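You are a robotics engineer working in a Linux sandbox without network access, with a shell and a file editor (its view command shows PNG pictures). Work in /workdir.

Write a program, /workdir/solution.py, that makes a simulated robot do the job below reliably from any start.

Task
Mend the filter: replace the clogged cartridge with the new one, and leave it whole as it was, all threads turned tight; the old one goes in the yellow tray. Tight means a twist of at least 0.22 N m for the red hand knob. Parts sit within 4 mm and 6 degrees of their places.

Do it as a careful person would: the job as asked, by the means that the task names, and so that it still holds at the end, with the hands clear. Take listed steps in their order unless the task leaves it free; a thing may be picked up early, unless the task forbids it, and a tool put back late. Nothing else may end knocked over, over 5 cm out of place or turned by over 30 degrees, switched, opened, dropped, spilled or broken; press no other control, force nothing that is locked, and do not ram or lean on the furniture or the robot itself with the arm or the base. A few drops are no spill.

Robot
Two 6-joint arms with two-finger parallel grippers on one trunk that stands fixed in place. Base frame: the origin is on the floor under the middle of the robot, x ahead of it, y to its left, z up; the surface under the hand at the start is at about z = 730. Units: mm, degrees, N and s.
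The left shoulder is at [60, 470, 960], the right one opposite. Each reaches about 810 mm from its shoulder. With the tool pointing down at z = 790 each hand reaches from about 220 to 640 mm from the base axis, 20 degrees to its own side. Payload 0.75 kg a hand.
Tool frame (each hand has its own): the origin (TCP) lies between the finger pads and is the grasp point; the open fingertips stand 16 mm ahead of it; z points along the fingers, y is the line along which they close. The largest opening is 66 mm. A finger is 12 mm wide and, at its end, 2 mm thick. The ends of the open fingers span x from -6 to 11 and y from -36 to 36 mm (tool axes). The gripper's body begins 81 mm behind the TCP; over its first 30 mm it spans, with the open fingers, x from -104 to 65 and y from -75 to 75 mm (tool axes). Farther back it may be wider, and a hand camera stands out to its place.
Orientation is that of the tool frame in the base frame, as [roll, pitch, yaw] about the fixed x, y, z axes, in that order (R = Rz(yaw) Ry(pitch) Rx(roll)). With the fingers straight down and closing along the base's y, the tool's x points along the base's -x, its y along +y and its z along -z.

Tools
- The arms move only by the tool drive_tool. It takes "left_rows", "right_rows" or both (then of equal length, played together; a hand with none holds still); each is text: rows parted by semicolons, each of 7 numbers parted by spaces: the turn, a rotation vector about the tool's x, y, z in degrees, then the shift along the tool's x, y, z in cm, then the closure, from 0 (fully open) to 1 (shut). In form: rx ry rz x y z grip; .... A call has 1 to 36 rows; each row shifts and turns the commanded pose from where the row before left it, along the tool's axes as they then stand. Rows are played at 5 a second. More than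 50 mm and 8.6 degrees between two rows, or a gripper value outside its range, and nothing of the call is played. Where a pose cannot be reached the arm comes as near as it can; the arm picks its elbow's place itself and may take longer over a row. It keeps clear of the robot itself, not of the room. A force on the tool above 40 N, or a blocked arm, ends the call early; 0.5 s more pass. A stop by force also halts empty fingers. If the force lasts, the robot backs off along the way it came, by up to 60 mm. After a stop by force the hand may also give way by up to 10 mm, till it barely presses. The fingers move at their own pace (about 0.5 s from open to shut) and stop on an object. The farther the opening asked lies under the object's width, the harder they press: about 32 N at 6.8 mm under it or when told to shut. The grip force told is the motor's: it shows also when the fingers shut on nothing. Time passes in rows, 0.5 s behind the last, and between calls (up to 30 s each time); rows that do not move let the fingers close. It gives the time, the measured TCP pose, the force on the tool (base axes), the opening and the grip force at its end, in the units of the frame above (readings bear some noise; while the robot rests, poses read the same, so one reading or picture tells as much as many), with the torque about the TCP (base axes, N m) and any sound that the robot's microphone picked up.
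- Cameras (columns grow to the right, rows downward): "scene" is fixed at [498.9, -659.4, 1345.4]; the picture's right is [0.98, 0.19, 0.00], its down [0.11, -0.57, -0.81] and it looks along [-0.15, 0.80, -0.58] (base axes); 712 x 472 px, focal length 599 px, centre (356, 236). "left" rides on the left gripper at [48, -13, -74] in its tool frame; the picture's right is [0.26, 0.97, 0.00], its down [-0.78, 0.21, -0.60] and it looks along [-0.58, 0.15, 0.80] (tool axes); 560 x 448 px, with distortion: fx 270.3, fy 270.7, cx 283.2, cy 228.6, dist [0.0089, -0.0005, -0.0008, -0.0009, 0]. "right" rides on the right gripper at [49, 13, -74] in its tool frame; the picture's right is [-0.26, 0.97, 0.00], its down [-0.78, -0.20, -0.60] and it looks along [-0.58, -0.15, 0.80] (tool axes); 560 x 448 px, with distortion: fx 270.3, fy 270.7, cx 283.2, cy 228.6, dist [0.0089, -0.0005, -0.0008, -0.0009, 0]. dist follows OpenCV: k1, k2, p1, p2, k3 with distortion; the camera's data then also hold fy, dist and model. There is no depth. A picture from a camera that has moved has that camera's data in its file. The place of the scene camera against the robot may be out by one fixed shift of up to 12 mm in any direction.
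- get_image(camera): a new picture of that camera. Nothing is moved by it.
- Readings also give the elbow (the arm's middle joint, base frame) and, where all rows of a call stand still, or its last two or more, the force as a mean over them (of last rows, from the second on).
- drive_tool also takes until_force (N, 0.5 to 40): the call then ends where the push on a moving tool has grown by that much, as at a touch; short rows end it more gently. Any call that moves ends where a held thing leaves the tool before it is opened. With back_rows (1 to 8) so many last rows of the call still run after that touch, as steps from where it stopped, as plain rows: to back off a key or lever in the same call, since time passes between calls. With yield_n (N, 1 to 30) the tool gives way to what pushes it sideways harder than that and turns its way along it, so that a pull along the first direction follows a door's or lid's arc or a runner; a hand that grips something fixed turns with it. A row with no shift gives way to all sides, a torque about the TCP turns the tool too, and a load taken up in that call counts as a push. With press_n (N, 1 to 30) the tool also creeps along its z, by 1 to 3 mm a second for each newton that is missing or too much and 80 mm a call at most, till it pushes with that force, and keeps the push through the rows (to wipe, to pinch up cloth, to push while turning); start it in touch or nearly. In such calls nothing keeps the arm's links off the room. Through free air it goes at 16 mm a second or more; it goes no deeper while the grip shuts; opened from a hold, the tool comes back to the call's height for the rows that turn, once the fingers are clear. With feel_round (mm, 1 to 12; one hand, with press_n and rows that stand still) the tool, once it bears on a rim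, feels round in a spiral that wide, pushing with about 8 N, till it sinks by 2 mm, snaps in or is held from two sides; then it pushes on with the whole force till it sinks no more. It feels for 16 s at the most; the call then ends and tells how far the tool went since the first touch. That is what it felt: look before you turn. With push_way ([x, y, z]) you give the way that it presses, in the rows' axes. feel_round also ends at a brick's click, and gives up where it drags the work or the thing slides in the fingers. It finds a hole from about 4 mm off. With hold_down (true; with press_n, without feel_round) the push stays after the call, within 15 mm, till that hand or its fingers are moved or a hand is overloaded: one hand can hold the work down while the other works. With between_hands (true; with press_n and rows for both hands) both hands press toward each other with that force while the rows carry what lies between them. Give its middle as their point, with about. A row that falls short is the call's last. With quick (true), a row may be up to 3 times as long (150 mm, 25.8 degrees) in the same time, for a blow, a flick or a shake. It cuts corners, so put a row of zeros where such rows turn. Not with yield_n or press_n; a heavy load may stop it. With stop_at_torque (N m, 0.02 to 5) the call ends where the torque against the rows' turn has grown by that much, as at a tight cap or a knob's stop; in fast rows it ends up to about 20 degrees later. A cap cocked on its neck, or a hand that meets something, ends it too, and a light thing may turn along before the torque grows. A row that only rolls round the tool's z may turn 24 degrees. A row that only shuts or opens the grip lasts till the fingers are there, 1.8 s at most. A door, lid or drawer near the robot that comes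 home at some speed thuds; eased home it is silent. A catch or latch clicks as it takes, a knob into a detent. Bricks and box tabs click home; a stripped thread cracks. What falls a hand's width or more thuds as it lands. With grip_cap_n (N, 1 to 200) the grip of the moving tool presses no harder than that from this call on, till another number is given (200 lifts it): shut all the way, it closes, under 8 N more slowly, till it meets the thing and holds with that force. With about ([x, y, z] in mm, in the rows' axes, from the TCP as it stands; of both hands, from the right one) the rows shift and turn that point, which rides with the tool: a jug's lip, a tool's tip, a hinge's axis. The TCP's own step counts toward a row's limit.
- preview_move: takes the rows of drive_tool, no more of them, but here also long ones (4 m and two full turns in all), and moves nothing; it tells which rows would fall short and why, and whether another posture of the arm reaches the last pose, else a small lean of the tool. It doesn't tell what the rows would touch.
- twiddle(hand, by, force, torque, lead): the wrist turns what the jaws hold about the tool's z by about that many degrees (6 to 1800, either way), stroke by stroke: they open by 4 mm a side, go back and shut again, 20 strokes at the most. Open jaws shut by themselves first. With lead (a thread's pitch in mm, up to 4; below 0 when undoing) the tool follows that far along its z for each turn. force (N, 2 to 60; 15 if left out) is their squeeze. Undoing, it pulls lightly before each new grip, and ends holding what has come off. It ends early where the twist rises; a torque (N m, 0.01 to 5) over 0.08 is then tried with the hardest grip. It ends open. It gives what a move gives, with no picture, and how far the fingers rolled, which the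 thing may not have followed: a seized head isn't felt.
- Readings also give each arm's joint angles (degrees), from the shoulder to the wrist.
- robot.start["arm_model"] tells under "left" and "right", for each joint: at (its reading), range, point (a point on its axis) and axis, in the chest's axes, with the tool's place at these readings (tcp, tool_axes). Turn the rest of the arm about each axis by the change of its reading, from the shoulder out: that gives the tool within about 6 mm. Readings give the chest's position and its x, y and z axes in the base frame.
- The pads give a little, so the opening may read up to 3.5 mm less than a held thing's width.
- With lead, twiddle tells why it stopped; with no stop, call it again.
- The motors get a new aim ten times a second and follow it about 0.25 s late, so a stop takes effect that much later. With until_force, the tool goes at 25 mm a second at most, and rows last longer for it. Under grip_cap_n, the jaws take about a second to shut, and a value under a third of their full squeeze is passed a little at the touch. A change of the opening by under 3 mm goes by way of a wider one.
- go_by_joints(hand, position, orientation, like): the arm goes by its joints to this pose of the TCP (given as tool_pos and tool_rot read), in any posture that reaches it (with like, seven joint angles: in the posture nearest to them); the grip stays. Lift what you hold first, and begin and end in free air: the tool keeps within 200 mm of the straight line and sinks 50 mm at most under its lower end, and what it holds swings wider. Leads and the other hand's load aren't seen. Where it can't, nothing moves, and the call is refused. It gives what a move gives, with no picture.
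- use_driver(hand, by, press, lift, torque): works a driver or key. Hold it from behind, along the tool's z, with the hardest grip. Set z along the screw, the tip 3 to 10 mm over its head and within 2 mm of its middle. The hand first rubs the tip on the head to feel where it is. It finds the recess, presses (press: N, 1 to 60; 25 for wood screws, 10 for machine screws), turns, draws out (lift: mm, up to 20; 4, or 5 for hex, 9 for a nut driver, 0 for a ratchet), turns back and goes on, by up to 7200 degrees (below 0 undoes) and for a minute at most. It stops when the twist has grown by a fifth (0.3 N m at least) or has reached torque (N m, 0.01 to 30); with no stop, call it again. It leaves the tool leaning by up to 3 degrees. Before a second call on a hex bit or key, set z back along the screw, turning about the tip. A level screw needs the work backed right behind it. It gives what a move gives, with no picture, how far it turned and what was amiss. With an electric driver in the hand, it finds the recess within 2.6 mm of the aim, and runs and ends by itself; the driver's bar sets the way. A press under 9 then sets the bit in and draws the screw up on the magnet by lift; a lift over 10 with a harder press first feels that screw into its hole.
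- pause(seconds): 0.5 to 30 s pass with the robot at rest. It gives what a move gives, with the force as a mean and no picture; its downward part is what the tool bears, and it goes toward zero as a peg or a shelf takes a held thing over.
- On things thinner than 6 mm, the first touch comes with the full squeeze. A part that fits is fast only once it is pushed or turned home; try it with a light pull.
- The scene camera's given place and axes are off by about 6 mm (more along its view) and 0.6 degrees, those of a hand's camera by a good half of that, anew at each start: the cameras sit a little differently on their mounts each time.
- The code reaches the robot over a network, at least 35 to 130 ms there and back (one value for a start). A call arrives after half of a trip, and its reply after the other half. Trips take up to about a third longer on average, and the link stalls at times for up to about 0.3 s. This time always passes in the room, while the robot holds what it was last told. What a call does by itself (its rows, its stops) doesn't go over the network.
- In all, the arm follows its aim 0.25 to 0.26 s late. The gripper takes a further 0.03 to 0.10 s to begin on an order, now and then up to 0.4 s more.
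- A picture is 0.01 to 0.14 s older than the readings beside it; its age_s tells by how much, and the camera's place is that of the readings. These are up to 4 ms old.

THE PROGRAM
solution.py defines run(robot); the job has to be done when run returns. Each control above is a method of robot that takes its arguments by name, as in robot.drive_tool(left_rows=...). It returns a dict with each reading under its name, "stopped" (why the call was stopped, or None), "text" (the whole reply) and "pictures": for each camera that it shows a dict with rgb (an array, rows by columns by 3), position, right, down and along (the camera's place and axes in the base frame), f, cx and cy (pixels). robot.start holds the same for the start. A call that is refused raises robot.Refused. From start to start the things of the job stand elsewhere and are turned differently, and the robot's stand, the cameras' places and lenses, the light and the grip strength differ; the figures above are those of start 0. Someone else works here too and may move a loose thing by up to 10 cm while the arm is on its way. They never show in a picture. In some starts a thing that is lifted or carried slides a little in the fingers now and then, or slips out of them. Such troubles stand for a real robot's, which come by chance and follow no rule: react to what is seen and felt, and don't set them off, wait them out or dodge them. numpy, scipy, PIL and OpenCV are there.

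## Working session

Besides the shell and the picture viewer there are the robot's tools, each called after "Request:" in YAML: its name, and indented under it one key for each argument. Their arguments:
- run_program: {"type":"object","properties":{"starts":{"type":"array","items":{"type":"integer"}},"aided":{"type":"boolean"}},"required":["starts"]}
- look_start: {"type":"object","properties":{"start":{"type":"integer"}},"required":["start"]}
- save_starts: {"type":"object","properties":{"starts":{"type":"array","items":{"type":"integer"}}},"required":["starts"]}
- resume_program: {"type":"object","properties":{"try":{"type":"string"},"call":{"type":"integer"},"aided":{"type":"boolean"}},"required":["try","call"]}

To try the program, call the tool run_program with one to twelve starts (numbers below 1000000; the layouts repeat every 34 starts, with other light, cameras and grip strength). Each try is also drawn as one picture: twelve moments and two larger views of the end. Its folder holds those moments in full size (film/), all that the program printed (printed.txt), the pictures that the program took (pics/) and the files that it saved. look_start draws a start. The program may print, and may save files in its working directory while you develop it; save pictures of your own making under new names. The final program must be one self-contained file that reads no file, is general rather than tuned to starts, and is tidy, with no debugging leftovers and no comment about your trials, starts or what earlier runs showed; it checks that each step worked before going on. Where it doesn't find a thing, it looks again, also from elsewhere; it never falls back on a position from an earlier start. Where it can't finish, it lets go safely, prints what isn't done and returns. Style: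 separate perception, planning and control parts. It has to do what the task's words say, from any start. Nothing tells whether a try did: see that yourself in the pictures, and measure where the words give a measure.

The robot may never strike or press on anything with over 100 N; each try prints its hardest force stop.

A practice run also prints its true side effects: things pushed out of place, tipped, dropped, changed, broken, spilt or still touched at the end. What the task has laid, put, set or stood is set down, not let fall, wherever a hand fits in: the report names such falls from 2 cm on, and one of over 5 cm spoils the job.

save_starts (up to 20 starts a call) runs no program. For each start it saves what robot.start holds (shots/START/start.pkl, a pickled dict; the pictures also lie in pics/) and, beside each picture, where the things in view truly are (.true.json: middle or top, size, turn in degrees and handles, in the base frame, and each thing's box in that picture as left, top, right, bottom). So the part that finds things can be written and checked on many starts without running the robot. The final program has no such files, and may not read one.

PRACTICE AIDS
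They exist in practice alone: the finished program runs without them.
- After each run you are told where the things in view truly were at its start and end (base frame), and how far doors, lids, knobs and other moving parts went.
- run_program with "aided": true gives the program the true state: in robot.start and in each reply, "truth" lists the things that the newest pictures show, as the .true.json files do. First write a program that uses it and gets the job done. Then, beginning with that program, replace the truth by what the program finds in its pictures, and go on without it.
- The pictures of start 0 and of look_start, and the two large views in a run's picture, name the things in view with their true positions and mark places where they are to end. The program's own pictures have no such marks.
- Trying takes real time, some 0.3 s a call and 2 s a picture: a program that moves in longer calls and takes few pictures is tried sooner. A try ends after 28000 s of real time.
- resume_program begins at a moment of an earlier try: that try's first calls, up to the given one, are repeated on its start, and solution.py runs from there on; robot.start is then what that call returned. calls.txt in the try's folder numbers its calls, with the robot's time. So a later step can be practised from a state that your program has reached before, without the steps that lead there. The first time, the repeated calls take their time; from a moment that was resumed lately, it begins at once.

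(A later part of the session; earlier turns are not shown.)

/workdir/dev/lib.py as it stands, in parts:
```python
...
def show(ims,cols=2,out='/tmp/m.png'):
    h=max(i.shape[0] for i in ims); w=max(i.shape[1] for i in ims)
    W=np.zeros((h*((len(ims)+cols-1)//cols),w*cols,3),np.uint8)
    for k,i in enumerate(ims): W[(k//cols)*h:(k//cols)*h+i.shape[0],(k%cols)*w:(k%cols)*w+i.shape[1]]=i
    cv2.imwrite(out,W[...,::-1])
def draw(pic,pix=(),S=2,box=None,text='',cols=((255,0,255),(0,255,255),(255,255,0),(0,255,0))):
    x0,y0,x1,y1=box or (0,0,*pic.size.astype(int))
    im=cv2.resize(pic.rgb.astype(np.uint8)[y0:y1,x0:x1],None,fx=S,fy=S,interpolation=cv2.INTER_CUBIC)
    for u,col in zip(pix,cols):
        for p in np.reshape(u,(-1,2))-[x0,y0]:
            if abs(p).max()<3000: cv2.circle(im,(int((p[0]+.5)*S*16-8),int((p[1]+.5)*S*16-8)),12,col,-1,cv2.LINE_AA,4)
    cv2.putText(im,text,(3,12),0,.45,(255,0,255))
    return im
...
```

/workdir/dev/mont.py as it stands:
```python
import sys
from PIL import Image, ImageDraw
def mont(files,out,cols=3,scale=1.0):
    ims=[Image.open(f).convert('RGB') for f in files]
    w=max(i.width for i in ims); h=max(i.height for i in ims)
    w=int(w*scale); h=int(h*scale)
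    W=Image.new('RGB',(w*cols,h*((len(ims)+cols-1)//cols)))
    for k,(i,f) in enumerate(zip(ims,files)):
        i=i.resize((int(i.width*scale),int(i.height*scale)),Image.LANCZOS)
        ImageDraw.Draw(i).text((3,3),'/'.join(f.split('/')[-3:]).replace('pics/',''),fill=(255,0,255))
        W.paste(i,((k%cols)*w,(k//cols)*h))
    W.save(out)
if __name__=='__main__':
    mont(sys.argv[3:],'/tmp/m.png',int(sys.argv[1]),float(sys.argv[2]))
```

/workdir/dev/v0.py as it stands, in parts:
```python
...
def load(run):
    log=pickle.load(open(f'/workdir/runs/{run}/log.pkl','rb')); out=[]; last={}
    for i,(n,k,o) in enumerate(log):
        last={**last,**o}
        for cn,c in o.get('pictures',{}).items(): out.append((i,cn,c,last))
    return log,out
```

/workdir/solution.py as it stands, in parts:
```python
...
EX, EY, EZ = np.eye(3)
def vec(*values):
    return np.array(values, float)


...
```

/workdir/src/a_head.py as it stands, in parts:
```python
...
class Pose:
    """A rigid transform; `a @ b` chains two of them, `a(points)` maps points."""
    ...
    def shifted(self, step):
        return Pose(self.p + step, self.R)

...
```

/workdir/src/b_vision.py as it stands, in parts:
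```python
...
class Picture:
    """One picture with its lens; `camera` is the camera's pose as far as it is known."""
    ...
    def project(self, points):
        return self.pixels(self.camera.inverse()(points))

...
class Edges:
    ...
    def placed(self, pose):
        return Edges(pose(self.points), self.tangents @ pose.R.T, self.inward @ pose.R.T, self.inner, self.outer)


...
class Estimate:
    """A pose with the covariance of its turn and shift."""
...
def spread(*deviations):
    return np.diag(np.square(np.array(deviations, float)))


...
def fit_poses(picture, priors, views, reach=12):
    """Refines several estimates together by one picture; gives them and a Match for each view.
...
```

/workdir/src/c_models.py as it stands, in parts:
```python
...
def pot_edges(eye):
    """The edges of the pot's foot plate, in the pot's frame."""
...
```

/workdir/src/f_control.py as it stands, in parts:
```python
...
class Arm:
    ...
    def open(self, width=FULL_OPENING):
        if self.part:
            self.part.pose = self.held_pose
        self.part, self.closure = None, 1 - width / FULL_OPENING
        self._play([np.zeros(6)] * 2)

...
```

```bash
cd /workdir; cat dev/rec.py dev/lib.py dev/mk.sh dev/e3.py dev/t_start.py dev/shape.py; ls runs runs/*; cat src/../dev/src_old/* | wc -l
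```

```text
import pickle, time
np.set_printoptions(precision=2, suppress=True, linewidth=200)
class Rec:
    """development only: logs every call"""
    def __init__(s, robot):
        s._r=robot; s.start=robot.start; s.Refused=robot.Refused; s.log=[('start',{},robot.start)]; s.truth={}
        s._t(robot.start)
    def _t(s,o):
        for t in o.get('truth',[]) or []:
            if 'centre' in t: s.truth[t['name']]=t
    def __getattr__(s,n):
        f=getattr(s._r,n)
        def g(**k):
            o=f(**k); s.log.append((n,k,o)); s._t(o); return o
        return g
    def save(s): pickle.dump(s.log,open('log.pkl','wb'))
def extra(o):
    keys=('t','left_','right_','chest','left joints','right joints')
    return ' | '.join(l for l in o['text'].split('\n') if not l.startswith(('t:','left_','right_','chest')))
def tr(r,n):
    t=r.truth.get(n); return (n,t['centre'],t['yaw'],t['tilt']) if t else None
def rep(a,tag='',goal=None):
    p=a.pose; o=a.reply
    print(len(a.robot.log)-1,tag,'t',o.get('t'),'p',p.p,'tilt',np.degrees(p.axis[:2]),'' if goal is None else goal.twist_to(p),'F',a.force,'T',a.torque,'w',a.width,o.get(a.side+'_grip_force'),o['stopped'] or '')
def lk(a):
    pic=a.look(); f=pic.fit; print(len(a.robot.log)-1,'look',f.count,round(f.share,2),'err',a.error,'sd',np.sqrt(np.diag(f.covariance))); return pic
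def rollcal(a,at):
    E=[];Rs=[]
    for h in (-90,-45,0,45,90):
        a.move(tool_pose(at,h)); a.error_covariance=spread(1,1,1,5,5,5); lk(a); E.append(a.error[3:5].copy()); Rs.append(a.pose.R[:2,:2])
    A=np.vstack([np.hstack([np.eye(2),R]) for R in Rs]); x=np.linalg.lstsq(A,np.concatenate(E),rcond=None)[0]
    print('mount shift',x[2:],'res',A@x-np.concatenate(E))
    a.mount=a.mount.shifted([x[2],x[3],0]); a.error_covariance=spread(1,1,1,5,5,5)
import glob,pickle,sys
for _f in sorted(glob.glob('/workdir/src/*.py')): exec(open(_f).read())
np.set_printoptions(precision=2, suppress=True, linewidth=220)
def loadlog(run): return pickle.load(open(glob.glob(f'/workdir/runs/{run}*/log.pkl')[0],'rb'))
def rpose(o,h): return Pose(o[h+'_tool_pos'],Rotation.from_euler('xyz',o[h+'_tool_rot'],degrees=True).as_matrix())
def show(ims,cols=2,out='/tmp/m.png'):
    h=max(i.shape[0] for i in ims); w=max(i.shape[1] for i in ims)
    W=np.zeros((h*((len(ims)+cols-1)//cols),w*cols,3),np.uint8)
    for k,i in enumerate(ims): W[(k//cols)*h:(k//cols)*h+i.shape[0],(k%cols)*w:(k%cols)*w+i.shape[1]]=i
    cv2.imwrite(out,W[...,::-1])
def draw(pic,pix=(),S=2,box=None,text='',cols=((255,0,255),(0,255,255),(255,255,0),(0,255,0))):
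    x0,y0,x1,y1=box or (0,0,*pic.size.astype(int))
    im=cv2.resize(pic.rgb.astype(np.uint8)[y0:y1,x0:x1],None,fx=S,fy=S,interpolation=cv2.INTER_CUBIC)
    for u,col in zip(pix,cols):
        for p in np.reshape(u,(-1,2))-[x0,y0]:
            if abs(p).max()<3000: cv2.circle(im,(int((p[0]+.5)*S*16-8),int((p[1]+.5)*S*16-8)),12,col,-1,cv2.LINE_AA,4)
    cv2.putText(im,text,(3,12),0,.45,(255,0,255))
    return im
def joints_trace(log,h,lo=0,hi=999):
    st=log[0][2]; K=Kinematics(st,h); c=rpose(st,h); qp=K.rest; up=K.rest; out=[]
    for i,(n,k,o) in enumerate(log):
        if n!='drive_tool' or h+'_rows' not in k: continue
        for r in k[h+'_rows'].split(';'):
            r=np.array(r.split(),float); c=c@Pose(r[3:6]*10,turn(r[:3]))
        q,_=K.inverse(rpose(o,h),np.array(o[h+'_joint angles'])[K.joints]); u,_=K.inverse(c,q)
        pose,ax,pt=K._chain(q); tau=np.cross(ax,pose.p-pt)@np.array(o[h+'_force'])/1000+ax@np.array(o[h+'_torque'])
        if lo<=i<=hi: out.append((i,u-up,q-qp,u-q,tau,q))
        qp,up=q,u
    return out
#!/bin/bash
cd /workdir; cat src/*.py dev/rec.py dev/$1 > solution.py; python3 -m py_compile solution.py
def roll(a,by,rise=0,**k):
    n=int(abs(by)/23)+1
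    return a.play([vec(0,0,by/n,0,0,-rise/n)]*n+[np.zeros(6)],**k)
def run(robot):
    r=Rec(robot)
    try:
        P=np.array(r.truth['dust filter pot']['centre'][:2]+[0.])
        L,R=Arm(r,'left'),Arm(r,'right')
        for a in (L,R): a.kit=Pose(P)
        a=L
        R.move(tool_pose((-130,-330,1040)))
        a.move(tool_pose((-70,0,1000))); lk(a)
        a.mount=a.mount.shifted([.5,-2.9,0]); a.error_covariance=spread(1,1,1,5,5,5)
        a.move(tool_pose((-50,0,940))); lk(a)
        g=tool_pose((0,0,940)); a.move(g); rep(a,'mv',g)
        for k in range(4): a.take(r.pause(seconds=1.5)); rep(a,'pause',g)
        a.settle(g); rep(a,'st',g)
        g=tool_pose((0,0,890)); a.move(g,10); rep(a,'at',g); a.settle(g,1); rep(a,'at',g); lk(a)
        for k in range(7):
            a.grip(0,grip_cap_n=15); rep(a,'grip',g); a.grip(50); roll(a,12)
        print(a.joints)
        roll(a,160-a.joints[5]); a.settle(Pose(g.p,turn_onto(a.pose.axis,-EZ)@a.pose.R),1)
        for k in range(14):
            a.grip(0,grip_cap_n=30); rep(a,'grip',g); z=a.pose.p[2]
            o=roll(a,-320,1.3); rep(a,'turned',g); print(extra(o),a.joints); lk(a); print(tr(r,'red hand knob'),tr(r,'filter hood'))
            z=a.pose.p[2]; b=a.pose
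            a.move(b.shifted(5*EZ)); rep(a,'pull',g)
            if a.pose.p[2]-z>3.5:
                lk(a); print(tr(r,'red hand knob'))
                if r.truth['red hand knob']['centre'][2]>897: break
            a.move(b); a.grip(50); roll(a,320)
            a.settle(Pose((0,0,r.truth['red hand knob']['centre'][2]+5),turn_onto(a.pose.axis,-EZ)@a.pose.R),1); rep(a,'back',g)
        a.move(a.pose.shifted(15*EZ),5); lk(a); print(tr(r,'red hand knob'))
        roll(a,200); lk(a); print(tr(r,'red hand knob'))
        a.move(tool_pose((-40,0,930))); lk(a); print(tr(r,'red hand knob'))
        r.get_image(camera='scene')
        R.move(tool_pose((-60,-130,950),60,20)); lk(R)
    finally:
        r.save()
exec(open('/workdir/dev/lib.py').read())
import os,json,time
class R: pass
for s in sorted(int(s) for s in os.listdir('shots')):
    r=R(); r.start=st=pickle.load(open(f'shots/{s}/start.pkl','rb')); T={}
    for c in ('scene','left','right'):
        for t in json.load(open(f'shots/{s}/pics/000_{c}.true.json'))['things']:
            if 'centre' in t: T[t['name']]=t
    P=vec(*T['filter kit board']['centre'][:2],0)+(10,0,0); t0=time.time()
    sc=Scene(); A=[Arm(r,h,sc) for h in ('left','right')]
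    pics=[a.camera.prepare(st['pictures'][a.side],a.width) for a in A]+[Picture(st['pictures']['scene'])]
    o=locate_kit(pics); out=[]; t1=time.time(); f=''
    for a in A:
        a.kit=Pose(o); p=a.look(st['pictures'][a.side]); e=a.error.copy(); e[3:]-=P-o; e[3:]+=2*(P-o)
        out.append(f"{a.side[0]} {int(p.located)} {p.plate.count}/{p.plate.tried} {e} g{a.camera.gain}")
        if a.side=='right' and sc.find(p,sc.new): f=(sc.new.middle+P-T['new cartridge']['centre'],round(sc.new.tilt),T['new cartridge']['tilt'])
    print(s,(o-P)[:2],*out,sc.pot.p[:2],f,round(t1-t0,1),round(time.time()-t1,1))
exec(open('/workdir/dev/lib.py').read())
from scipy.optimize import least_squares
def calib(p,m): return fit_pose(p,finger_edges,Pose.inverse,spread(.25,.25,.25,5,5,5),[m.shifted(g) for g in grid((8,2),(6,2),(4,2))],18,5)[0].pose
def mask(p,m,w):
    for s in (-1,1):
        pts=np.array([*finger_corners(s,w,0),*finger_corners(s,w,62),finger_corners(s,w,78)[0]]); p.cover(m.inverse()(pts))
def views(run,P0,hi=999):
    log=loadlog(run); last=st=log[0][2]; M={h:calib(Picture(st['pictures'][h]),rpose(st,h).inverse()@Picture(st['pictures'][h]).told) for h in ('left','right')}
    out=[]; err={h:np.zeros(6) for h in M}
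    for i,(n,k,o) in enumerate(log[:hi]):
        if n!='get_image': last=o
        for h,d in (o.get('pictures') or {}).items():
            if h=='scene': continue
            p=Picture(d); m=M[h]; mask(p,m,last[h+'_width']); rd=rpose(last,h).shifted(-P0); g=rd.nudged(err[h]); ax=(g@m).R
            pl=lambda t,*a:(t@m).inverse()
            gs=[g.nudged(np.r_[ax@a,0,0,0]) for a in grid((5,1),(5,1),(4,2))]
            g=gs[rate_guesses(p,lambda e:board_edges(e)+pot_edges(e-742*EZ).placed(Pose(742*EZ)),[pl(x) for x in gs]).argmax()]
            es,ms=fit_poses(p,[Estimate(g,spread(2,2,2,5,5,5)),Estimate(Pose((0,0,742)),spread(.01,.01,.3,.3,.3,.01))],[(board_edges,pl),(pot_edges,lambda t,q:pl(t)@q)])
            p.camera=es[0].pose@m; p.tool=es[0].pose; p.tag=(run,i,h); p.truth={t['name']:t for t in o['truth'] if 'centre' in t}; p.ms=ms; p.w=last[h+'_width']; p.cov=es[0].covariance; p.pot=es[1].pose; p.mount=m
            if ms[0].count>40: err[h]=rd.twist_to(es[0].pose); p.err=err[h]; out.append(p)
    return out
if __name__=='__main__':
    V=views('005',vec(420,150,0))+views('006',vec(420,150,0),50)+views('007',vec(420,150,0),60)
    for p in V: print(p.tag,p.tool.p,p.err,[(m.count,m.tried) for m in p.ms],np.sqrt(np.diag(p.cov)))
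    pickle.dump(V,open('/tmp/V.pkl','wb'))
runs:
002_start1
005_start33
006_start33
007_start33

runs/002_start1:
pics

runs/005_start33:
calls.txt
film
film.png
log.pkl
pics
printed.txt
solution.py

runs/006_start33:
calls.txt
film
film.png
log.pkl
pics
printed.txt
solution.py

runs/007_start33:
calls.txt
film
film.png
log.pkl
pics
printed.txt
solution.py
512
```

View /workdir/start0/pics/000_scene.png

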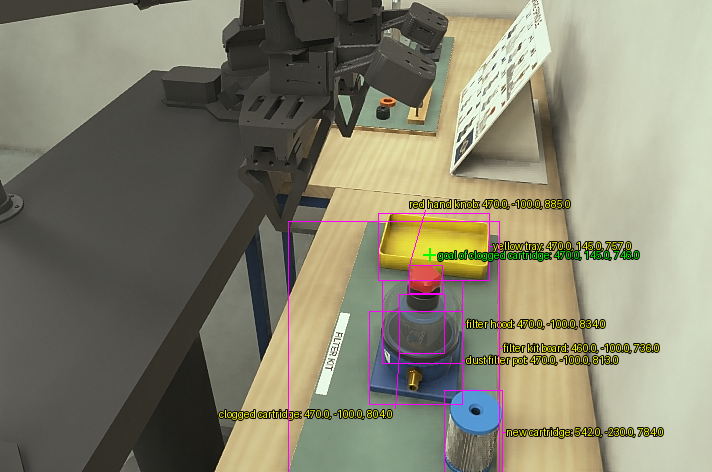

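```bash
cd /workdir; head -c 14000 runs/007_start33/printed.txt; cat shots/33/pics/000_scene.true.json | head -c 3000
```

```text
3 look 187 0.61 err [ 0.76 -2.59  0.23  0.19 -6.49  0.95] sd [0.15 0.14 0.05 0.58 0.72 0.72]
5 look 147 0.57 err [ 0.93 -2.49 -0.13  0.02 -3.77 -0.01] sd [0.15 0.13 0.06 0.46 0.56 0.53]
6 mv t 8.9 p [ -0.98   1.03 937.59] tilt [-0.31  0.03] [ 0.03  0.31 -0.11 -0.98  1.03 -2.41] F [-5.4  5.8 -2.2] T [-0.08 -0.17  0.02] w 66.1 0.0 
7 pause t 11.0 p [ -0.58   0.83 937.89] tilt [-0.31  0.03] [ 0.03  0.31 -0.11 -0.58  0.83 -2.11] F [-4.5  3.9 -1.4] T [-0.1  -0.1   0.04] w 66.1 0.0 
8 pause t 13.0 p [ -0.18   0.83 937.99] tilt [-0.31  0.03] [ 0.03  0.31 -0.11 -0.18  0.83 -2.01] F [-5.2  4.2 -0.9] T [-0.08 -0.14  0.02] w 66.1 0.0 
9 pause t 15.1 p [  0.02   0.83 938.09] tilt [-0.31 -0.07] [-0.07  0.31 -0.11  0.02  0.83 -1.91] F [-4.3  4.3 -1.2] T [-0.06 -0.13  0.04] w 66.1 0.0 
10 pause t 17.2 p [  0.22   0.73 938.09] tilt [-0.31 -0.07] [-0.07  0.31 -0.01  0.22  0.73 -1.91] F [-3.6  2.3 -0.4] T [-0.06 -0.1   0.03] w 66.1 0.1 
15 st t 23.1 p [ -0.28  -0.47 940.49] tilt [0.09 0.23] [ 0.23 -0.09 -0.02 -0.28 -0.47  0.49] F [ 6.  -5.1 -0.2] T [0.04 0.12 0.01] w 66.1 0.1 
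16 at t 25.5 p [ -0.18   0.03 893.49] tilt [ 0.09 -0.07] [-0.07 -0.09 -0.12 -0.18  0.03  3.49] F [0.2 0.5 2.8] T [ 0.13  0.14 -0.01] w 66.1 0.1 
17 at t 26.6 p [  0.02  -0.27 889.09] tilt [ 0.09 -0.07] [-0.07 -0.09 -0.12  0.02 -0.27 -0.91] F [ 1.5 -1.5  3.5] T [0.13 0.15 0.  ] w 66.1 0.0 
18 look 63 0.43 err [ 0.95 -2.41 -0.3   0.11 -3.67  0.24] sd [0.19 0.18 0.17 0.48 0.48 0.7 ]
19 grip t 29.3 p [ -1.39  -0.07 886.14] tilt [-0.39  0.04] [ 0.04  0.39 -0.08 -1.39 -0.07 -3.86] F [-1.9  0.7  1.9] T [ 0.07 -0.08  0.  ] w 39.4 12.6 
22 grip t 33.6 p [ -0.79   0.23 885.34] tilt [-0.22  0.06] [  0.03   0.23 -11.67  -0.79   0.23  -4.66] F [-0.1 -1.9  2.8] T [ 0.06  0.   -0.01] w 38.6 12.8 
25 grip t 37.9 p [ -1.09   0.23 884.64] tilt [-0.37  0.09] [  0.01   0.38 -23.76  -1.09   0.23  -5.36] F [-3.4  1.7  0.3] T [ 0.03 -0.28  0.01] w 39.1 13.3 
28 grip t 42.2 p [ -1.19   1.13 884.54] tilt [-0.5   0.32] [  0.16   0.58 -35.75  -1.19   1.13  -5.46] F [-0.6  0.7  2.3] T [-0.02  0.1  -0.05] w 39.1 12.5 
31 grip t 46.5 p [ -0.79   0.93 884.74] tilt [-0.38  0.3 ] [  0.13   0.48 -47.86  -0.79   0.93  -5.26] F [-5.7  5.1  2.1] T [-0.15  0.09  0.02] w 38.6 12.8 
34 grip t 51.6 p [ -0.49   1.13 884.64] tilt [-0.5   0.18] [ -0.1    0.54 -59.88  -0.49   1.13  -5.36] F [-0.3  1.   2.5] T [-0.07  0.23  0.04] w 39.7 13.1 
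37 grip t 56.2 p [ -0.09   1.83 884.44] tilt [-0.44  0.33] [  0.01   0.58 -71.99  -0.09   1.83  -5.56] F [-4.   2.9  2. ] T [-0.15  0.15  0.02] w 38.3 16.8 
[ 40.19  30.44  80.01   2.41  71.37 -44.09]
45 grip t 66.9 p [  0.21  -0.07 889.94] tilt [ 0.   -0.06] [ -0.03   0.07 145.02   0.21  -0.07  -0.06] F [-1.2  1.4  3.3] T [-0.18 -0.14  0.01] w 36.8 32.8 
46 turned t 70.5 p [  0.21   0.03 890.64] tilt [-0.27 -0.28] [  0.05   0.44 104.68   0.21   0.03   0.64] F [-2.1 -0.1  2.2] T [-0.18 -0.33 -0.05] w 36.8 32.5 
left joints allow a turn about the tool's z of: [320.0, -30.0] [ 40.17  29.88  79.72   2.83  71.63 144.18]
47 look 108 0.61 err [ 1.2  -2.1  -0.32  0.28 -3.3   0.05] sd [0.12 0.31 0.08 1.02 0.38 0.4 ]
('red hand knob', [420.0, 150.0, 886.0], -130.0, 0) ('filter hood', [420.0, 150.0, 834.0], -90.0, 0)
48 pull t 71.8 p [ -0.12   1.8  891.45] tilt [-0.87  0.3 ] [  1.01   0.34 104.89  -0.12   1.8    1.45] F [ -2.6   2.3 -18.4] T [-0.2 -0.2  0. ] w 36.8 33.3 
56 back t 83.7 p [  1.48  -0.1  891.65] tilt [-0.04 -0.12] [ -0.     0.17 145.09   1.48  -0.1    1.65] F [-0.8 -0.4  1.7] T [-0.1  -0.21  0.03] w 49.6 0.1 
57 grip t 85.1 p [  0.98   0.2  890.95] tilt [-0.23 -0.23] [  0.2    0.38 145.2    0.98   0.2    0.95] F [ 3.3 -4.3  9.7] T [ 0.33 -0.09  0.02] w 36.5 32.9 
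58 turned t 88.7 p [  0.78  -0.6  891.55] tilt [-0.14 -0.52] [ -0.23   0.57 104.34   0.78  -0.6    1.55] F [ 3.6 -4.8  5.8] T [ 0.05 -0.08 -0.05] w 36.0 32.8 
left joints allow a turn about the tool's z of: [320.0, -30.0] [ 40.19  29.56  80.05   2.94  70.98 143.83]
59 look 110 0.61 err [ 1.16 -2.04 -0.33  0.41 -3.43 -0.03] sd [0.09 0.23 0.07 0.75 0.28 0.31]
('red hand knob', [420.0, 150.0, 887.0], -174.0, 0) ('filter hood', [420.0, 151.0, 834.0], -90.0, 0)
60 pull t 89.9 p [  0.01   0.97 892.77] tilt [-0.63 -0.09] [  0.52   0.52 105.06   0.01   0.97   2.77] F [ -1.2   0.9 -17.8] T [-0.22 -0.34  0.01] w 36.0 33.1 
68 back t 102.0 p [ -0.39   1.57 889.17] tilt [-0.23  0.19] [  0.37  -0.14 144.79  -0.39   1.57  -0.83] F [-5.4  4.9 -0.1] T [-0.09 -0.1  -0.01] w 50.2 0.1 
69 grip t 103.4 p [ -1.29   0.27 888.97] tilt [-0.43  0.08] [  0.57   0.07 144.8   -1.29   0.27  -1.03] F [-2.9  0.9  1.1] T [-0.02 -0.13 -0.02] w 34.5 33.0 
70 turned t 107.0 p [ -0.39   0.77 889.87] tilt [-0.58 -0.32] [  0.31   0.7  103.74  -0.39   0.77  -0.13] F [ 2.3 -2.7 10.3] T [ 0.11 -0.21 -0.1 ] w 34.2 32.2 
left joints allow a turn about the tool's z of: [320.0, -30.0] [ 40.13  29.59  80.32   3.    71.13 143.15]
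71 look 96 0.55 err [ 1.2  -2.03 -0.38  0.54 -3.15 -0.1 ] sd [0.08 0.21 0.06 0.72 0.26 0.27]
('red hand knob', [419.0, 150.0, 888.0], 143.0, 0) ('filter hood', [419.0, 151.0, 834.0], -90.0, 0)
72 pull t 108.2 p [ -1.36   1.75 890.1 ] tilt [-0.85 -0.05] [  0.74   0.65 104.21  -1.36   1.75   0.1 ] F [ -2.4  -0.8 -17.1] T [-0.28 -0.62  0.02] w 34.2 31.8 
80 back t 120.6 p [ -0.76   0.35 892.7 ] tilt [-0.27  0.01] [  0.35   0.1  144.74  -0.76   0.35   2.7 ] F [ 4.7 -3.6 -0.6] T [ 0.14  0.08 -0.01] w 50.2 0.1 
81 grip t 122.0 p [ -0.66   0.55 892.7 ] tilt [-0.13  0.04] [  0.18   0.01 144.74  -0.66   0.55   2.7 ] F [ 4.  -3.1 -0.3] T [-0.01  0.14  0.01] w 35.1 33.6 
82 turned t 125.5 p [ -1.36  -0.05 893.9 ] tilt [-0.15  0.03] [  0.16   0.08 104.01  -1.36  -0.05   3.9 ] F [ 1.  -0.6 -1.2] T [-0.04  0.02 -0.08] w 35.1 33.5 
left joints allow a turn about the tool's z of: [320.0, -30.0] [ 40.53  29.19  80.15   2.46  71.53 144.06]
83 look 92 0.51 err [ 1.18 -2.1  -0.37  0.49 -3.16 -0.15] sd [0.08 0.2  0.06 0.71 0.29 0.25]
('red hand knob', [418.0, 151.0, 889.0], 103.0, 0) ('filter hood', [418.0, 152.0, 834.0], -92.0, 0)
84 pull t 126.8 p [ -2.61   0.54 894.75] tilt [-0.54  0.19] [  0.63   0.21 104.13  -2.61   0.54   4.75] F [ -4.8   4.  -13.3] T [-0.09 -0.19  0.  ] w 35.1 33.2 
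92 back t 138.7 p [  2.89  -2.06 896.75] tilt [ 0.42 -0.34] [ -0.67   0.25 144.63   2.89  -2.06   6.75] F [-4.5  3.5 -0.9] T [ 0.05  0.1  -0.01] w 50.2 0.1 
93 grip t 140.1 p [  2.79  -2.56 896.55] tilt [ 0.62 -0.23] [ -0.88   0.05 144.72   2.79  -2.56   6.55] F [-3.2  1.9  4.6] T [ 0.18  0.19 -0.04] w 35.1 33.3 
94 turned t 143.7 p [  0.39  -4.06 896.55] tilt [-0.02 -0.27] [ -0.18   0.26 103.6    0.39  -4.06   6.55] F [-3.8  3.2  5.8] T [ 0.23  0.32 -0.04] w 35.1 32.9 
left joints allow a turn about the tool's z of: [320.0, -30.0] [ 40.68  29.62  78.88   2.63  72.14 143.78]
95 look 96 0.51 err [ 1.19 -2.11 -0.35  0.38 -3.09 -0.13] sd [0.08 0.2  0.06 0.71 0.29 0.25]
('red hand knob', [419.0, 151.0, 890.0], 62.0, 0) ('filter hood', [419.0, 152.0, 834.0], -92.0, 0)
96 pull t 144.9 p [ -0.02  -3.99 896.77] tilt [-0.1  -0.29] [ -0.12   0.33 103.73  -0.02  -3.99   6.77] F [ -1.6   0.5 -15.7] T [-0.2  -0.24 -0.01] w 35.1 32.9 
102 back t 154.5 p [  0.38  -0.19 895.37] tilt [-0.16 -0.15] [  0.14   0.26 144.98   0.38  -0.19   5.37] F [ 4.3 -3.7 -0.6] T [0.12 0.16 0.  ] w 50.2 0.0 
103 grip t 155.9 p [  0.78   0.01 895.57] tilt [ 0.03 -0.41] [ -0.2    0.51 145.06   0.78   0.01   5.57] F [ 3.9 -3.6 -0.3] T [ 0.26 -0.22  0.03] w 36.5 33.4 
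104 turned t 159.4 p [ -0.02  -0.99 896.97] tilt [-0.09 -0.71] [ -0.43   0.71 104.11  -0.02  -0.99   6.97] F [-1.2  0.1 -5.5] T [ 0.02 -0.18 -0.02] w 36.5 32.7 
left joints allow a turn about the tool's z of: [320.0, -30.0] [ 40.27  29.03  79.82   3.05  71.59 143.7 ]
105 look 95 0.51 err [ 1.23 -2.11 -0.34  0.4  -3.05 -0.08] sd [0.08 0.2  0.06 0.7  0.28 0.24]
('red hand knob', [419.0, 151.0, 891.0], -62.0, 0) ('filter hood', [419.0, 152.0, 834.0], -92.0, 0)
106 pull t 160.7 p [ -0.8    1.55 897.92] tilt [-0.69  0.07] [  0.68   0.42 104.76  -0.8    1.55   7.92] F [ -7.8   5.7 -20.3] T [-0.15 -0.23 -0.03] w 36.5 32.5 
112 back t 170.3 p [ -0.1    0.05 895.32] tilt [-0.26 -0.04] [  0.31   0.16 144.69  -0.1    0.05   5.32] F [ 5.1 -4.  -1.1] T [ 0.02 -0.02 -0.04] w 50.5 0.1 
113 grip t 172.2 p [  0.2    0.75 895.22] tilt [-0.04 -0.08] [  0.01   0.11 144.68   0.2    0.75   5.22] F [ 5.6 -5.3 -0.4] T [ 0.23  0.07 -0.04] w 35.1 32.7 
114 turned t 175.7 p [ -1.1   -0.45 896.62] tilt [-0.41 -0.72] [ -0.15   0.94 103.51  -1.1   -0.45   6.62] F [ 1.9 -4.4 -9.4] T [ 0.09 -0.18 -0.05] w 35.1 32.7 
left joints allow a turn about the tool's z of: [310.0, -30.0] [ 40.21  28.97  80.     3.3   71.67 142.96]
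115 look 92 0.5 err [ 1.24 -2.1  -0.33  0.29 -3.06 -0.12] sd [0.08 0.19 0.06 0.69 0.29 0.23]
('red hand knob', [418.0, 152.0, 892.0], -113.0, 0) ('filter hood', [418.0, 153.0, 834.0], -93.0, 0)
116 pull t 177.0 p [ -1.11   2.04 897.98] tilt [-0.93 -0.25] [  0.67   0.88 104.16  -1.11   2.04   7.98] F [ -3.1   1.9 -17.6] T [-0.2  -0.22 -0.01] w 35.1 32.8 
120 back t 184.2 p [  0.09  -0.46 896.58] tilt [-0.12  0.36] [  0.3   -0.41 144.6    0.09  -0.46   6.58] F [-5.2  4.2 -1. ] T [-0.04 -0.12  0.  ] w 50.2 0.1 
121 grip t 185.6 p [  0.39   0.24 896.38] tilt [-0.14  0.5 ] [  0.38  -0.58 144.61   0.39   0.24   6.38] F [-5.7  4.9 -0.1] T [-0.16 -0.18 -0.02] w 35.4 32.7 
122 turned t 189.2 p [ -0.61  -0.66 897.18] tilt [-0.8   0.02] [  0.73   0.55 103.67  -0.61  -0.66   7.18] F [-2.2 -1.1  1.9] T [0.19 0.15 0.  ] w 35.4 32.8 
left joints allow a turn about the tool's z of: [310.0, -30.0] [ 40.31  29.55  78.9    2.96  72.95 143.33]
123 look 86 0.47 err [ 1.22 -2.12 -0.33  0.32 -3.04  0.  ] sd [0.07 0.19 0.06 0.68 0.3  0.24]
('red hand knob', [419.0, 152.0, 893.0], -153.0, 1) ('filter hood', [418.0, 152.0, 834.0], -93.0, 0)
124 pull t 190.4 p [  0.92   1.56 901.5 ] tilt [-0.74 -0.12] [  0.59   0.63 104.06   0.92   1.56  11.5 ] F [ 0.2  0.7 -4.6] T [-0.16 -0.09  0.  ] w 35.4 32.8 
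125 look 86 0.47 err [ 1.24 -2.13 -0.32  0.27 -2.97  0.  ] sd [0.08 0.19 0.06 0.69 0.34 0.24]
('red hand knob', [420.0, 155.0, 897.0], -153.0, 1)
130 back t 199.2 p [ -0.83   0.53 897.1 ] tilt [-0.17  0.04] [  0.23   0.01 144.91  -0.83   0.53   7.1 ] F [-0.7  0.8  0.6] T [-0.13 -0.07  0.02] w 50.2 0.1 
131 grip t 200.6 p [ -0.03   1.43 896.9 ] tilt [-0.19  0.18] [  0.32  -0.15 144.91  -0.03   1.43   6.9 ] F [ 3.3 -2.1  6.2] T [0.14 0.1  0.02] w 36.0 32.9 
132 turned t 202.6 p [ 17.87  26.33 899.  ] tilt [0.41 1.48] [  1.5    0.77 -84.89  17.87  26.33   9.  ] F [5.3 4.  0.6] T [0.01 0.16 0.04] w 0.0 25.9 stopped in row 8 (left hand): the held thing left the tool; the commanded pose is now the measured one
left joints allow a turn about the tool's z of: [120.0, -220.0] | stopped in row 8 (left hand): the held thing left the tool; the commanded pose is now the measured one [ 37.24  29.01  79.43   0.85  73.12 -47.68]
133 look 122 0.47 err [ 1.32 -2.48 -0.55 -1.33 -9.14  0.06] sd [0.12 0.15 0.07 0.59 0.51 0.23]
('red hand knob', [414.0, 156.0, 892.0], 134.0, 0) ('filter hood', [414.0, 156.0, 834.0], -88.0, 0)
134 pull t 204.0 p [ 13.37  15.46 908.86] tilt [0.93 0.59] [  1.17  -0.31 -85.86  13.37  15.46  18.86] F [ 0.5  1.5 -4. ] T [-0.06 -0.15  0.04] w 0.0 25.4 
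135 look 118 0.45 err [ 1.33 -2.39 -0.37 -1.63 -9.12  0.09] sd [0.12 0.11 0.07 0.47 0.42 0.21]
('red hand knob', [414.0, 156.0, 892.0], 134.0, 0)
143 back t 214.5 p [ -0.23   0.58 898.59] tilt [-0.07  0.05] [  0.11  -0.04 147.56  -0.23   0.58   8.59] F [ 1.6 -1.4  2.1] T [0.07 0.17 0.  ] w 50.5 0.0 
144 grip t 216.1 p [ -3.13  -3.52 897.19] tilt [-0.03 -0.2 ] [ -0.04   0.27 146.95  -3.13  -3.52   7.19] F [ 2.  -4.7  5.6] T [ 0.1   0.17 -0.02] w 35.1 33.5 
145 turned t 219.7 p [ -5.13  -6.22 897.19] tilt [-0.06 -0.24] [ -0.11   0.27 106.6   -5.13  -6.22   7.19] F [-1.4 -3.2  0.1] T [0.03 0.1  0.03] w 34.8 32.4 
left joints allow a turn about the tool's z of: [320.0, -20.0] [ 40.47  28.75  80.29   2.96  71.78 146.45]
146 look 76 0.4 err [ 0.92  2.92 -0.18 17.9  -7.73 -5.19] sd [0.15 0.46 0.11 1.49 0.51 0.84]
('red hand knob', [414.0, 156.0, 893.0], 77.0, 2) ('filter hood', [415.0, 156.0, 834.0], -89.0, 0)
147 pull t 221.1 p [ 15.8   -1.33 895.21] tilt [-5.33 -0.36] [  4.76   4.01 107.37  15.8   -1.33   5.21] F [-0.6 -1.3 -3.1] T [-0.12 -0.11  0.01] w 34.8 32.8 
155 back t 234.3 p [  0.7   -0.13 894.11] tilt [-0.1  -0.06] [  0.1    0.11 147.14   0.7   -0.13   4.11] F [ 4.7 -4.1 -1.4] T [0.13 0.15 0.02] w 49.9 0.1 
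156 grip t 235.7 p [  4.1    4.87 895.21] tilt [0.21 0.25] [ -0.18  -0.4  147.64   4.1    4.87   5.21] F [ 3.2  2.8 -0.3] T [-0.05 -0.17  0.02] w 35.4 33.1 
157 turned t 239.4 p [  6.9    7.37 900.31] tilt [0.83 0.02] [ -0.77  -0.59 107.57   6.9    7.37  10.31] F [ 6.   1.5 -0.2] T [ 0.09 -0.13 -0.02] w 35.4 33.0 
left joints allow a turn about the tool's z of: [320.0, -20.0] [ 41.92  22.98  88.17  -2.    65.44 150.39]
158 look 76 0.47 err [ 0.7   2.05 -0.43 15.59 -7.56 -2.08] sd [0.13 0.39 0.1  1.41 0.68 0.52]
('red hand knob', [413.0, 154.0, 891.0], 35.0, 6) ('filter hood', [415.0, 156.0, 834.0], -90.0, 0)
159 pull t 240.7 p [ -0.01   0.64 908.22] tilt [ 1.21 -1.  ] [ -1.82   0.11 107.23  -0.01   0.64  18.22] F [-1.3  2.2 -3.4] T [-0.05 -0.05  0.03] w 35.4 33.0 
160 look 97 0.48 err [ 0.72  1.71 -0.44 14.9  -8.13 -1.27] sd [0.11 0.35 0.08 1.32 0.4  0.39]
('red hand knob', [408.0, 147.0, 896.0], 35.0, 5)
164 back t 249.0 p [  4.6    3.87 869.33] tilt [1.41 0.02] [ -1.8   -0.56 146.97   4.6    3.87 -20.67] F [-1.8  1.5  0.9] T [-0.16 -0.1  -0.01] w 50.5 0.0 stopped in row 3 (left hand): the force on the tool passed its limit at 40 N (the readings are from after the stop); the commanded pose is now the measured one
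165 grip t 250.4 p [  4.5    3.67 869.63] tilt [1.47 0.1 ] [ -1.84  -0.69 146.98   4.5    3.67 -20.37] F [-1.8  1.6  0.7] T [-0.17 -0.07  0.01] w 39.4 32.1 
166 turned t 254.0 p [  7.6    5.47 871.93] tilt [1.54 0.06] [ -1.4   -1.12 107.29   7.6    5.47 -18.07] F [-0.6  0.6 -1. ] T [-0.04 -0.09 -0.03] w 38.6 29.9 
left joints al{"time_s": 0.0, "things": [{"name": "new cartridge", "centre": [470.0, -54.0, 784.0], "size": [54.0, 54.0, 85.0], "yaw": -153.0, "tilt": 0, "foot_top_z": [742.0, 827.0], "box": [269, 159, 300, 208]}, {"name": "filter hood", "centre": [420.0, 150.0, 834.0], "size": [98.0, 98.0, 77.0], "yaw": -90.0, "tilt": 0, "foot_top_z": [796.0, 873.0], "box": [274, 212, 333, 273]}, {"name": "red hand knob", "centre": [420.0, 150.0, 885.0], "size": [38.0, 36.0, 24.0], "yaw": -90.0, "tilt": 0, "foot_top_z": [873.0, 897.0], "box": [289, 202, 313, 223]}, {"name": "clogged cartridge", "centre": [420.0, 150.0, 804.0], "size": [54.0, 54.0, 85.0], "yaw": -90.0, "tilt": 0, "foot_top_z": [762.0, 847.0], "box": [287, 224, 321, 266]}, {"name": "yellow tray", "top": [420.0, 395.0, 746.0], "size": [110.0, 160.0], "yaw": -90.0}, {"name": "yellow tray", "centre": [420.0, 395.0, 757.0], "size": [120.0, 170.0, 30.0], "yaw": -90.0, "tilt": 0, "foot_top_z": [742.0, 772.0], "box": [235, 350, 360, 437]}, {"name": "dust filter pot", "centre": [420.0, 150.0, 813.0], "size": [138.0, 110.0, 142.0], "yaw": -90.0, "tilt": 0, "foot_top_z": [742.0, 884.0], "box": [273, 235, 337, 299]}, {"name": "filter kit board", "centre": [410.0, 150.0, 736.0], "size": [630.0, 230.0, 12.0], "yaw": -90.0, "tilt": 0, "foot_top_z": [730.0, 742.0], "box": [222, 167, 388, 449]}]}
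```

```bash
cd /workdir; python3 - <<'E'
import pickle,json,os
for s in range(34):
    T={}
    for c in ('scene','left','right'):
        for t in json.load(open(f'shots/{s}/pics/000_{c}.true.json'))['things']:
            if 'centre' in t: T[t['name']]=t
    st=pickle.load(open(f'shots/{s}/start.pkl','rb'))
    P=T['dust filter pot']['centre']; n=T.get('new cartridge')
    print(s,P,T['dust filter pot']['yaw'],n and [round(a-b) for a,b in zip(n['centre'],P[:2]+[0])],n and n['tilt'],n and n['yaw'],st['left_tool_pos'],st['right_tool_pos'],st['chest position'],T['red hand knob']['yaw'], [k for k in T if k not in ('dust filter pot','new cartridge','red hand knob','filter hood','clogged cartridge','yellow tray','filter kit board')])
print(st['arm_model']['left'])
E
```

```text
0 [470.0, -100.0, 813.0] -90.0 [72, -130, 784] 0 -178.0 [350.3, 51.5, 1021.9] [355.7, -220.4, 1067.9] [-0.0, -0.2, 960.1] -90.0 []
1 [470.0, -100.0, 813.0] -90.0 [173, -84, 756] 90 89.0 [278.9, 79.6, 1080.8] [292.5, -199.9, 1130.6] [0.0, -0.2, 960.0] -90.0 []
2 [420.0, 50.0, 813.0] -90.0 [61, -295, 784] 0 -144.0 [349.5, 230.2, 1050.6] [340.9, -94.4, 1022.8] [0.2, 0.2, 960.2] -90.0 []
3 [420.0, 50.0, 813.0] -90.0 [94, -297, 784] 0 102.0 [305.9, 179.9, 1125.5] [339.9, -98.9, 1021.8] [0.2, 0.1, 960.0] -90.0 []
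4 [420.0, -50.0, 813.0] -90.0 [181, -170, 756] 90 87.0 [273.5, 97.8, 1083.1] [308.0, -175.1, 1104.5] [-0.0, 0.0, 960.0] -90.0 []
5 [420.0, 50.0, 813.0] -90.0 [69, -165, 784] 0 -35.0 [300.9, 187.1, 1117.0] [348.6, -61.9, 1021.9] [-0.2, 0.2, 960.0] -90.0 []
6 [420.0, -50.0, 813.0] -90.0 [-42, -297, 784] 0 -127.0 [273.8, 96.5, 1059.5] [289.9, -204.1, 1124.6] [-0.0, 0.0, 960.2] -90.0 []
7 [420.0, 50.0, 813.0] -90.0 [178, -86, 756] 90 -89.0 [373.9, 239.6, 1048.7] [283.3, -60.1, 1043.0] [0.0, 0.0, 960.1] -90.0 []
8 [470.0, 50.0, 813.0] -90.0 [177, -258, 756] 90 90.0 [374.4, 186.5, 1023.1] [341.9, -90.2, 1022.6] [0.1, -0.1, 959.9] -90.0 []
9 [420.0, 0.0, 813.0] -90.0 [-90, -152, 784] 0 -132.0 [324.6, 142.2, 1023.2] [268.4, -109.0, 1061.8] [-0.1, 0.0, 960.0] -90.0 []
10 [420.0, 100.0, 813.0] -90.0 [182, -250, 756] 90 96.0 [409.5, 265.1, 1023.2] [349.5, -53.8, 1021.4] [0.1, -0.1, 960.1] -90.0 []
11 [420.0, -50.0, 813.0] -90.0 [-44, -310, 784] 0 -53.0 [335.4, 114.2, 1023.1] [454.2, -315.8, 1022.9] [0.0, 0.0, 960.1] -90.0 []
12 [420.0, 0.0, 813.0] -90.0 [-34, -215, 784] 0 148.0 [332.8, 120.6, 1023.2] [325.1, -140.7, 1051.3] [0.0, 0.0, 959.9] -90.0 []
13 [420.0, 100.0, 813.0] -90.0 [88, -160, 784] 0 -156.0 [348.5, 231.7, 1023.7] [287.3, -40.4, 1070.4] [-0.1, 0.1, 960.0] -90.0 []
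14 [420.0, 50.0, 813.0] -90.0 [-14, -167, 784] 0 -112.0 [341.8, 241.0, 1064.3] [278.6, -81.5, 1085.3] [-0.0, -0.1, 960.0] -90.0 []
15 [420.0, -50.0, 813.0] -90.0 [57, -165, 784] 0 -3.0 [278.4, 82.3, 1051.3] [306.8, -176.6, 1071.1] [0.0, -0.1, 960.0] -90.0 []
16 [470.0, 50.0, 813.0] -90.0 [49, -204, 784] 0 152.0 [343.8, 239.6, 1057.4] [333.2, -120.5, 1022.4] [0.1, 0.0, 960.0] -90.0 []
17 [420.0, 0.0, 813.0] -90.0 [15, -290, 784] 0 -153.0 [332.7, 121.9, 1023.2] [327.7, -134.7, 1049.9] [0.1, 0.2, 960.0] -90.0 []
18 [420.0, -50.0, 813.0] -90.0 [-36, -159, 784] 0 -83.0 [271.9, 100.4, 1060.8] [350.6, -227.3, 1066.0] [0.1, -0.1, 960.0] -90.0 []
19 [420.0, 50.0, 813.0] -90.0 [14, -306, 784] 0 -42.0 [306.5, 177.9, 1123.4] [337.4, -106.6, 1022.1] [-0.1, -0.0, 959.9] -90.0 []
20 [420.0, -50.0, 813.0] -90.0 [-38, -165, 784] 0 160.0 [281.4, 71.1, 1086.8] [298.2, -191.6, 1129.7] [-0.2, -0.1, 960.1] -90.0 []
21 [470.0, 100.0, 813.0] -90.0 [72, -199, 784] 0 -37.0 [270.2, 228.8, 1141.6] [352.4, -34.8, 1020.8] [0.1, -0.1, 960.1] -90.0 []
22 [420.0, -50.0, 813.0] -90.0 [52, -188, 784] 0 -124.0 [343.9, 85.5, 1022.2] [321.0, -149.7, 1023.1] [0.0, 0.1, 960.2] -90.0 []
23 [470.0, 50.0, 813.0] -90.0 [64, -282, 784] 0 77.0 [357.5, 218.4, 1062.0] [329.5, -129.0, 1023.0] [0.0, -0.1, 959.9] -90.0 []
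24 [420.0, 50.0, 813.0] -90.0 [-46, -247, 784] 0 162.0 [343.7, 238.6, 1050.2] [337.3, -104.7, 1022.3] [-0.2, 0.1, 959.9] -90.0 []
25 [420.0, -50.0, 813.0] -90.0 [-80, -175, 784] 0 12.0 [331.8, 121.8, 1022.5] [395.2, -217.4, 1023.4] [-0.1, -0.0, 959.9] -90.0 []
26 [420.0, 0.0, 813.0] -90.0 [-36, -208, 784] 0 51.0 [310.0, 172.1, 1101.0] [324.9, -141.0, 1022.7] [0.1, 0.2, 960.3] -90.0 []
27 [420.0, 50.0, 813.0] -90.0 [77, -388, 756] 90 -1.0 [312.4, 166.9, 1090.6] [341.0, -94.3, 1022.1] [-0.1, -0.0, 960.0] -90.0 []
28 [420.0, 100.0, 813.0] -90.0 [78, -135, 784] 0 178.0 [323.0, 265.3, 1111.5] [288.4, -29.7, 1057.7] [-0.1, -0.1, 960.0] -90.0 []
29 [420.0, 50.0, 813.0] -90.0 [84, -221, 784] 0 100.0 [304.8, 181.3, 1111.1] [343.6, -83.8, 1021.6] [-0.1, -0.1, 959.9] -90.0 []
30 [470.0, 50.0, 813.0] -90.0 [25, -131, 784] 0 -168.0 [260.2, 128.7, 1102.1] [336.3, -111.9, 1022.3] [0.2, -0.1, 960.1] -90.0 []
31 [420.0, 50.0, 813.0] -90.0 [102, -130, 784] 0 -75.0 [347.3, 233.6, 1055.9] [283.9, -58.2, 1046.6] [0.1, 0.0, 960.1] -90.0 []
32 [420.0, 150.0, 813.0] -90.0 [65, -272, 784] 0 149.0 [333.0, 320.6, 1104.0] [288.4, -27.0, 1045.0] [-0.0, 0.0, 960.0] -90.0 []
33 [420.0, 150.0, 813.0] -90.0 [50, -204, 784] 0 -153.0 [334.8, 343.2, 1072.3] [287.8, -39.4, 1079.9] [-0.1, -0.0, 960.0] -90.0 []
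{'at': [24.81, -10.31, 0.0, 99.15, -0.01, 91.74, 24.71], 'range': [[-175.0, 175.0], [-104.0, 70.0], [0.0, 0.0], [2.0, 178.0], [-175.0, 175.0], [-105.0, 126.0], [-175.0, 175.0]], 'point': [[60.0, 470.0, -48.0], [60.0, 470.0, 0.0], [60.0, 470.0, 0.0], [64.4, 468.0, 305.8], [245.9, 384.0, 309.9], [336.7, 342.1, 311.9], [335.7, 342.5, 207.2]], 'axis': [[0.0, 0.0, -1.0], [0.4197, 0.9077, 0.0], [0.0, 0.0, 0.0], [0.4197, 0.9077, 0.0], [-0.9075, 0.4196, -0.0203], [0.4197, 0.9077, 0.0001], [0.0091, -0.0043, 1.0]], 'slides': [False, False, False, False, False, False, False], 'tcp': [334.9, 342.9, 112.2], 'tool_axes': [[-1.0, 0.001, 0.0083], [0.0011, 1.0, 0.0043], [-0.0083, 0.0043, -1.0]]}
```

```bash
cd /workdir; python3 dev/mont.py 3 0.9 shots/9/pics/000_scene.png shots/16/pics/000_scene.png shots/33/pics/000_scene.png shots/9/pics/000_left.png shots/16/pics/000_left.png shots/16/pics/000_right.png; ls /tmp/m.png
```

```text
/tmp/m.png
```

View /tmp/m.png

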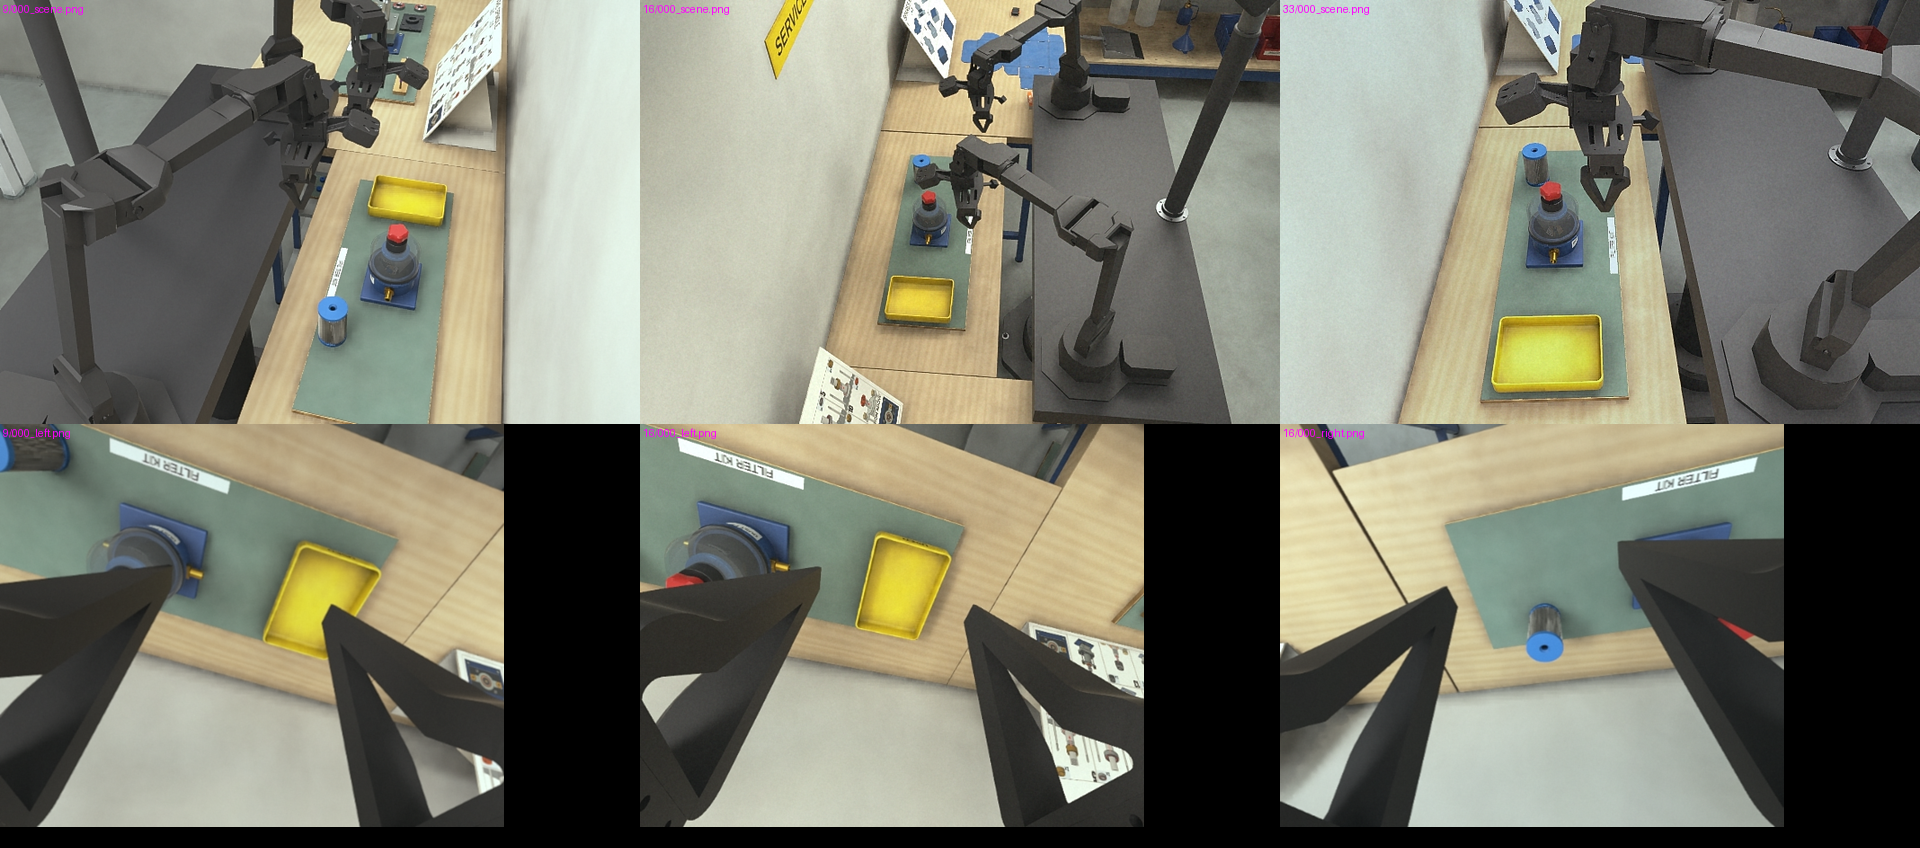

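```bash
cd /workdir; cat > dev/t4.py <<'E'
exec(open('/workdir/dev/lib.py').read())
import json
class R: pass
ims=[]
for s in (9,16,33,0):
    r=R(); r.start=st=pickle.load(open(f'shots/{s}/start.pkl','rb')); T={}
    for c in ('scene','left','right'):
        for t in json.load(open(f'shots/{s}/pics/000_{c}.true.json'))['things']:
            if 'centre' in t: T[t['name']]=t
    P=vec(*T['filter kit board']['centre'][:2],0)+(10,0,0)
    p=Picture(st['pictures']['scene']); p.camera=p.told.shifted(-P)
    (e,),m=fit_poses(p,[Estimate(p.camera,spread(1,1,1,12,12,12))],[(board_edges,Pose.inverse),(lambda e:pot_edges(e-742*EZ).placed(Pose(742*EZ)),Pose.inverse)],18); p.camera=e.pose
    ys=np.arange(-450,451,15.)
    L=lambda x,z: p.project(np.column_stack([0*ys+x,ys,0*ys+z]))
    ims.append(draw(p,[L(-225,730),L(190-P[0],800),L(190-P[0],850),L(190-P[0],760)],S=1,text=str(s)))
    print(s,P,p.camera.p+P)
show(ims)
E
python3 dev/t4.py
```

```text
9 [420.   0.   0.] [ 459.51 -785.15 1667.66]
16 [470.  50.   0.] [ 301.85 1108.7  2076.33]
33 [420. 150.   0.] [ 346.8   778.87 1453.02]
0 [ 470. -100.    0.] [ 498.75 -651.01 1350.62]
```

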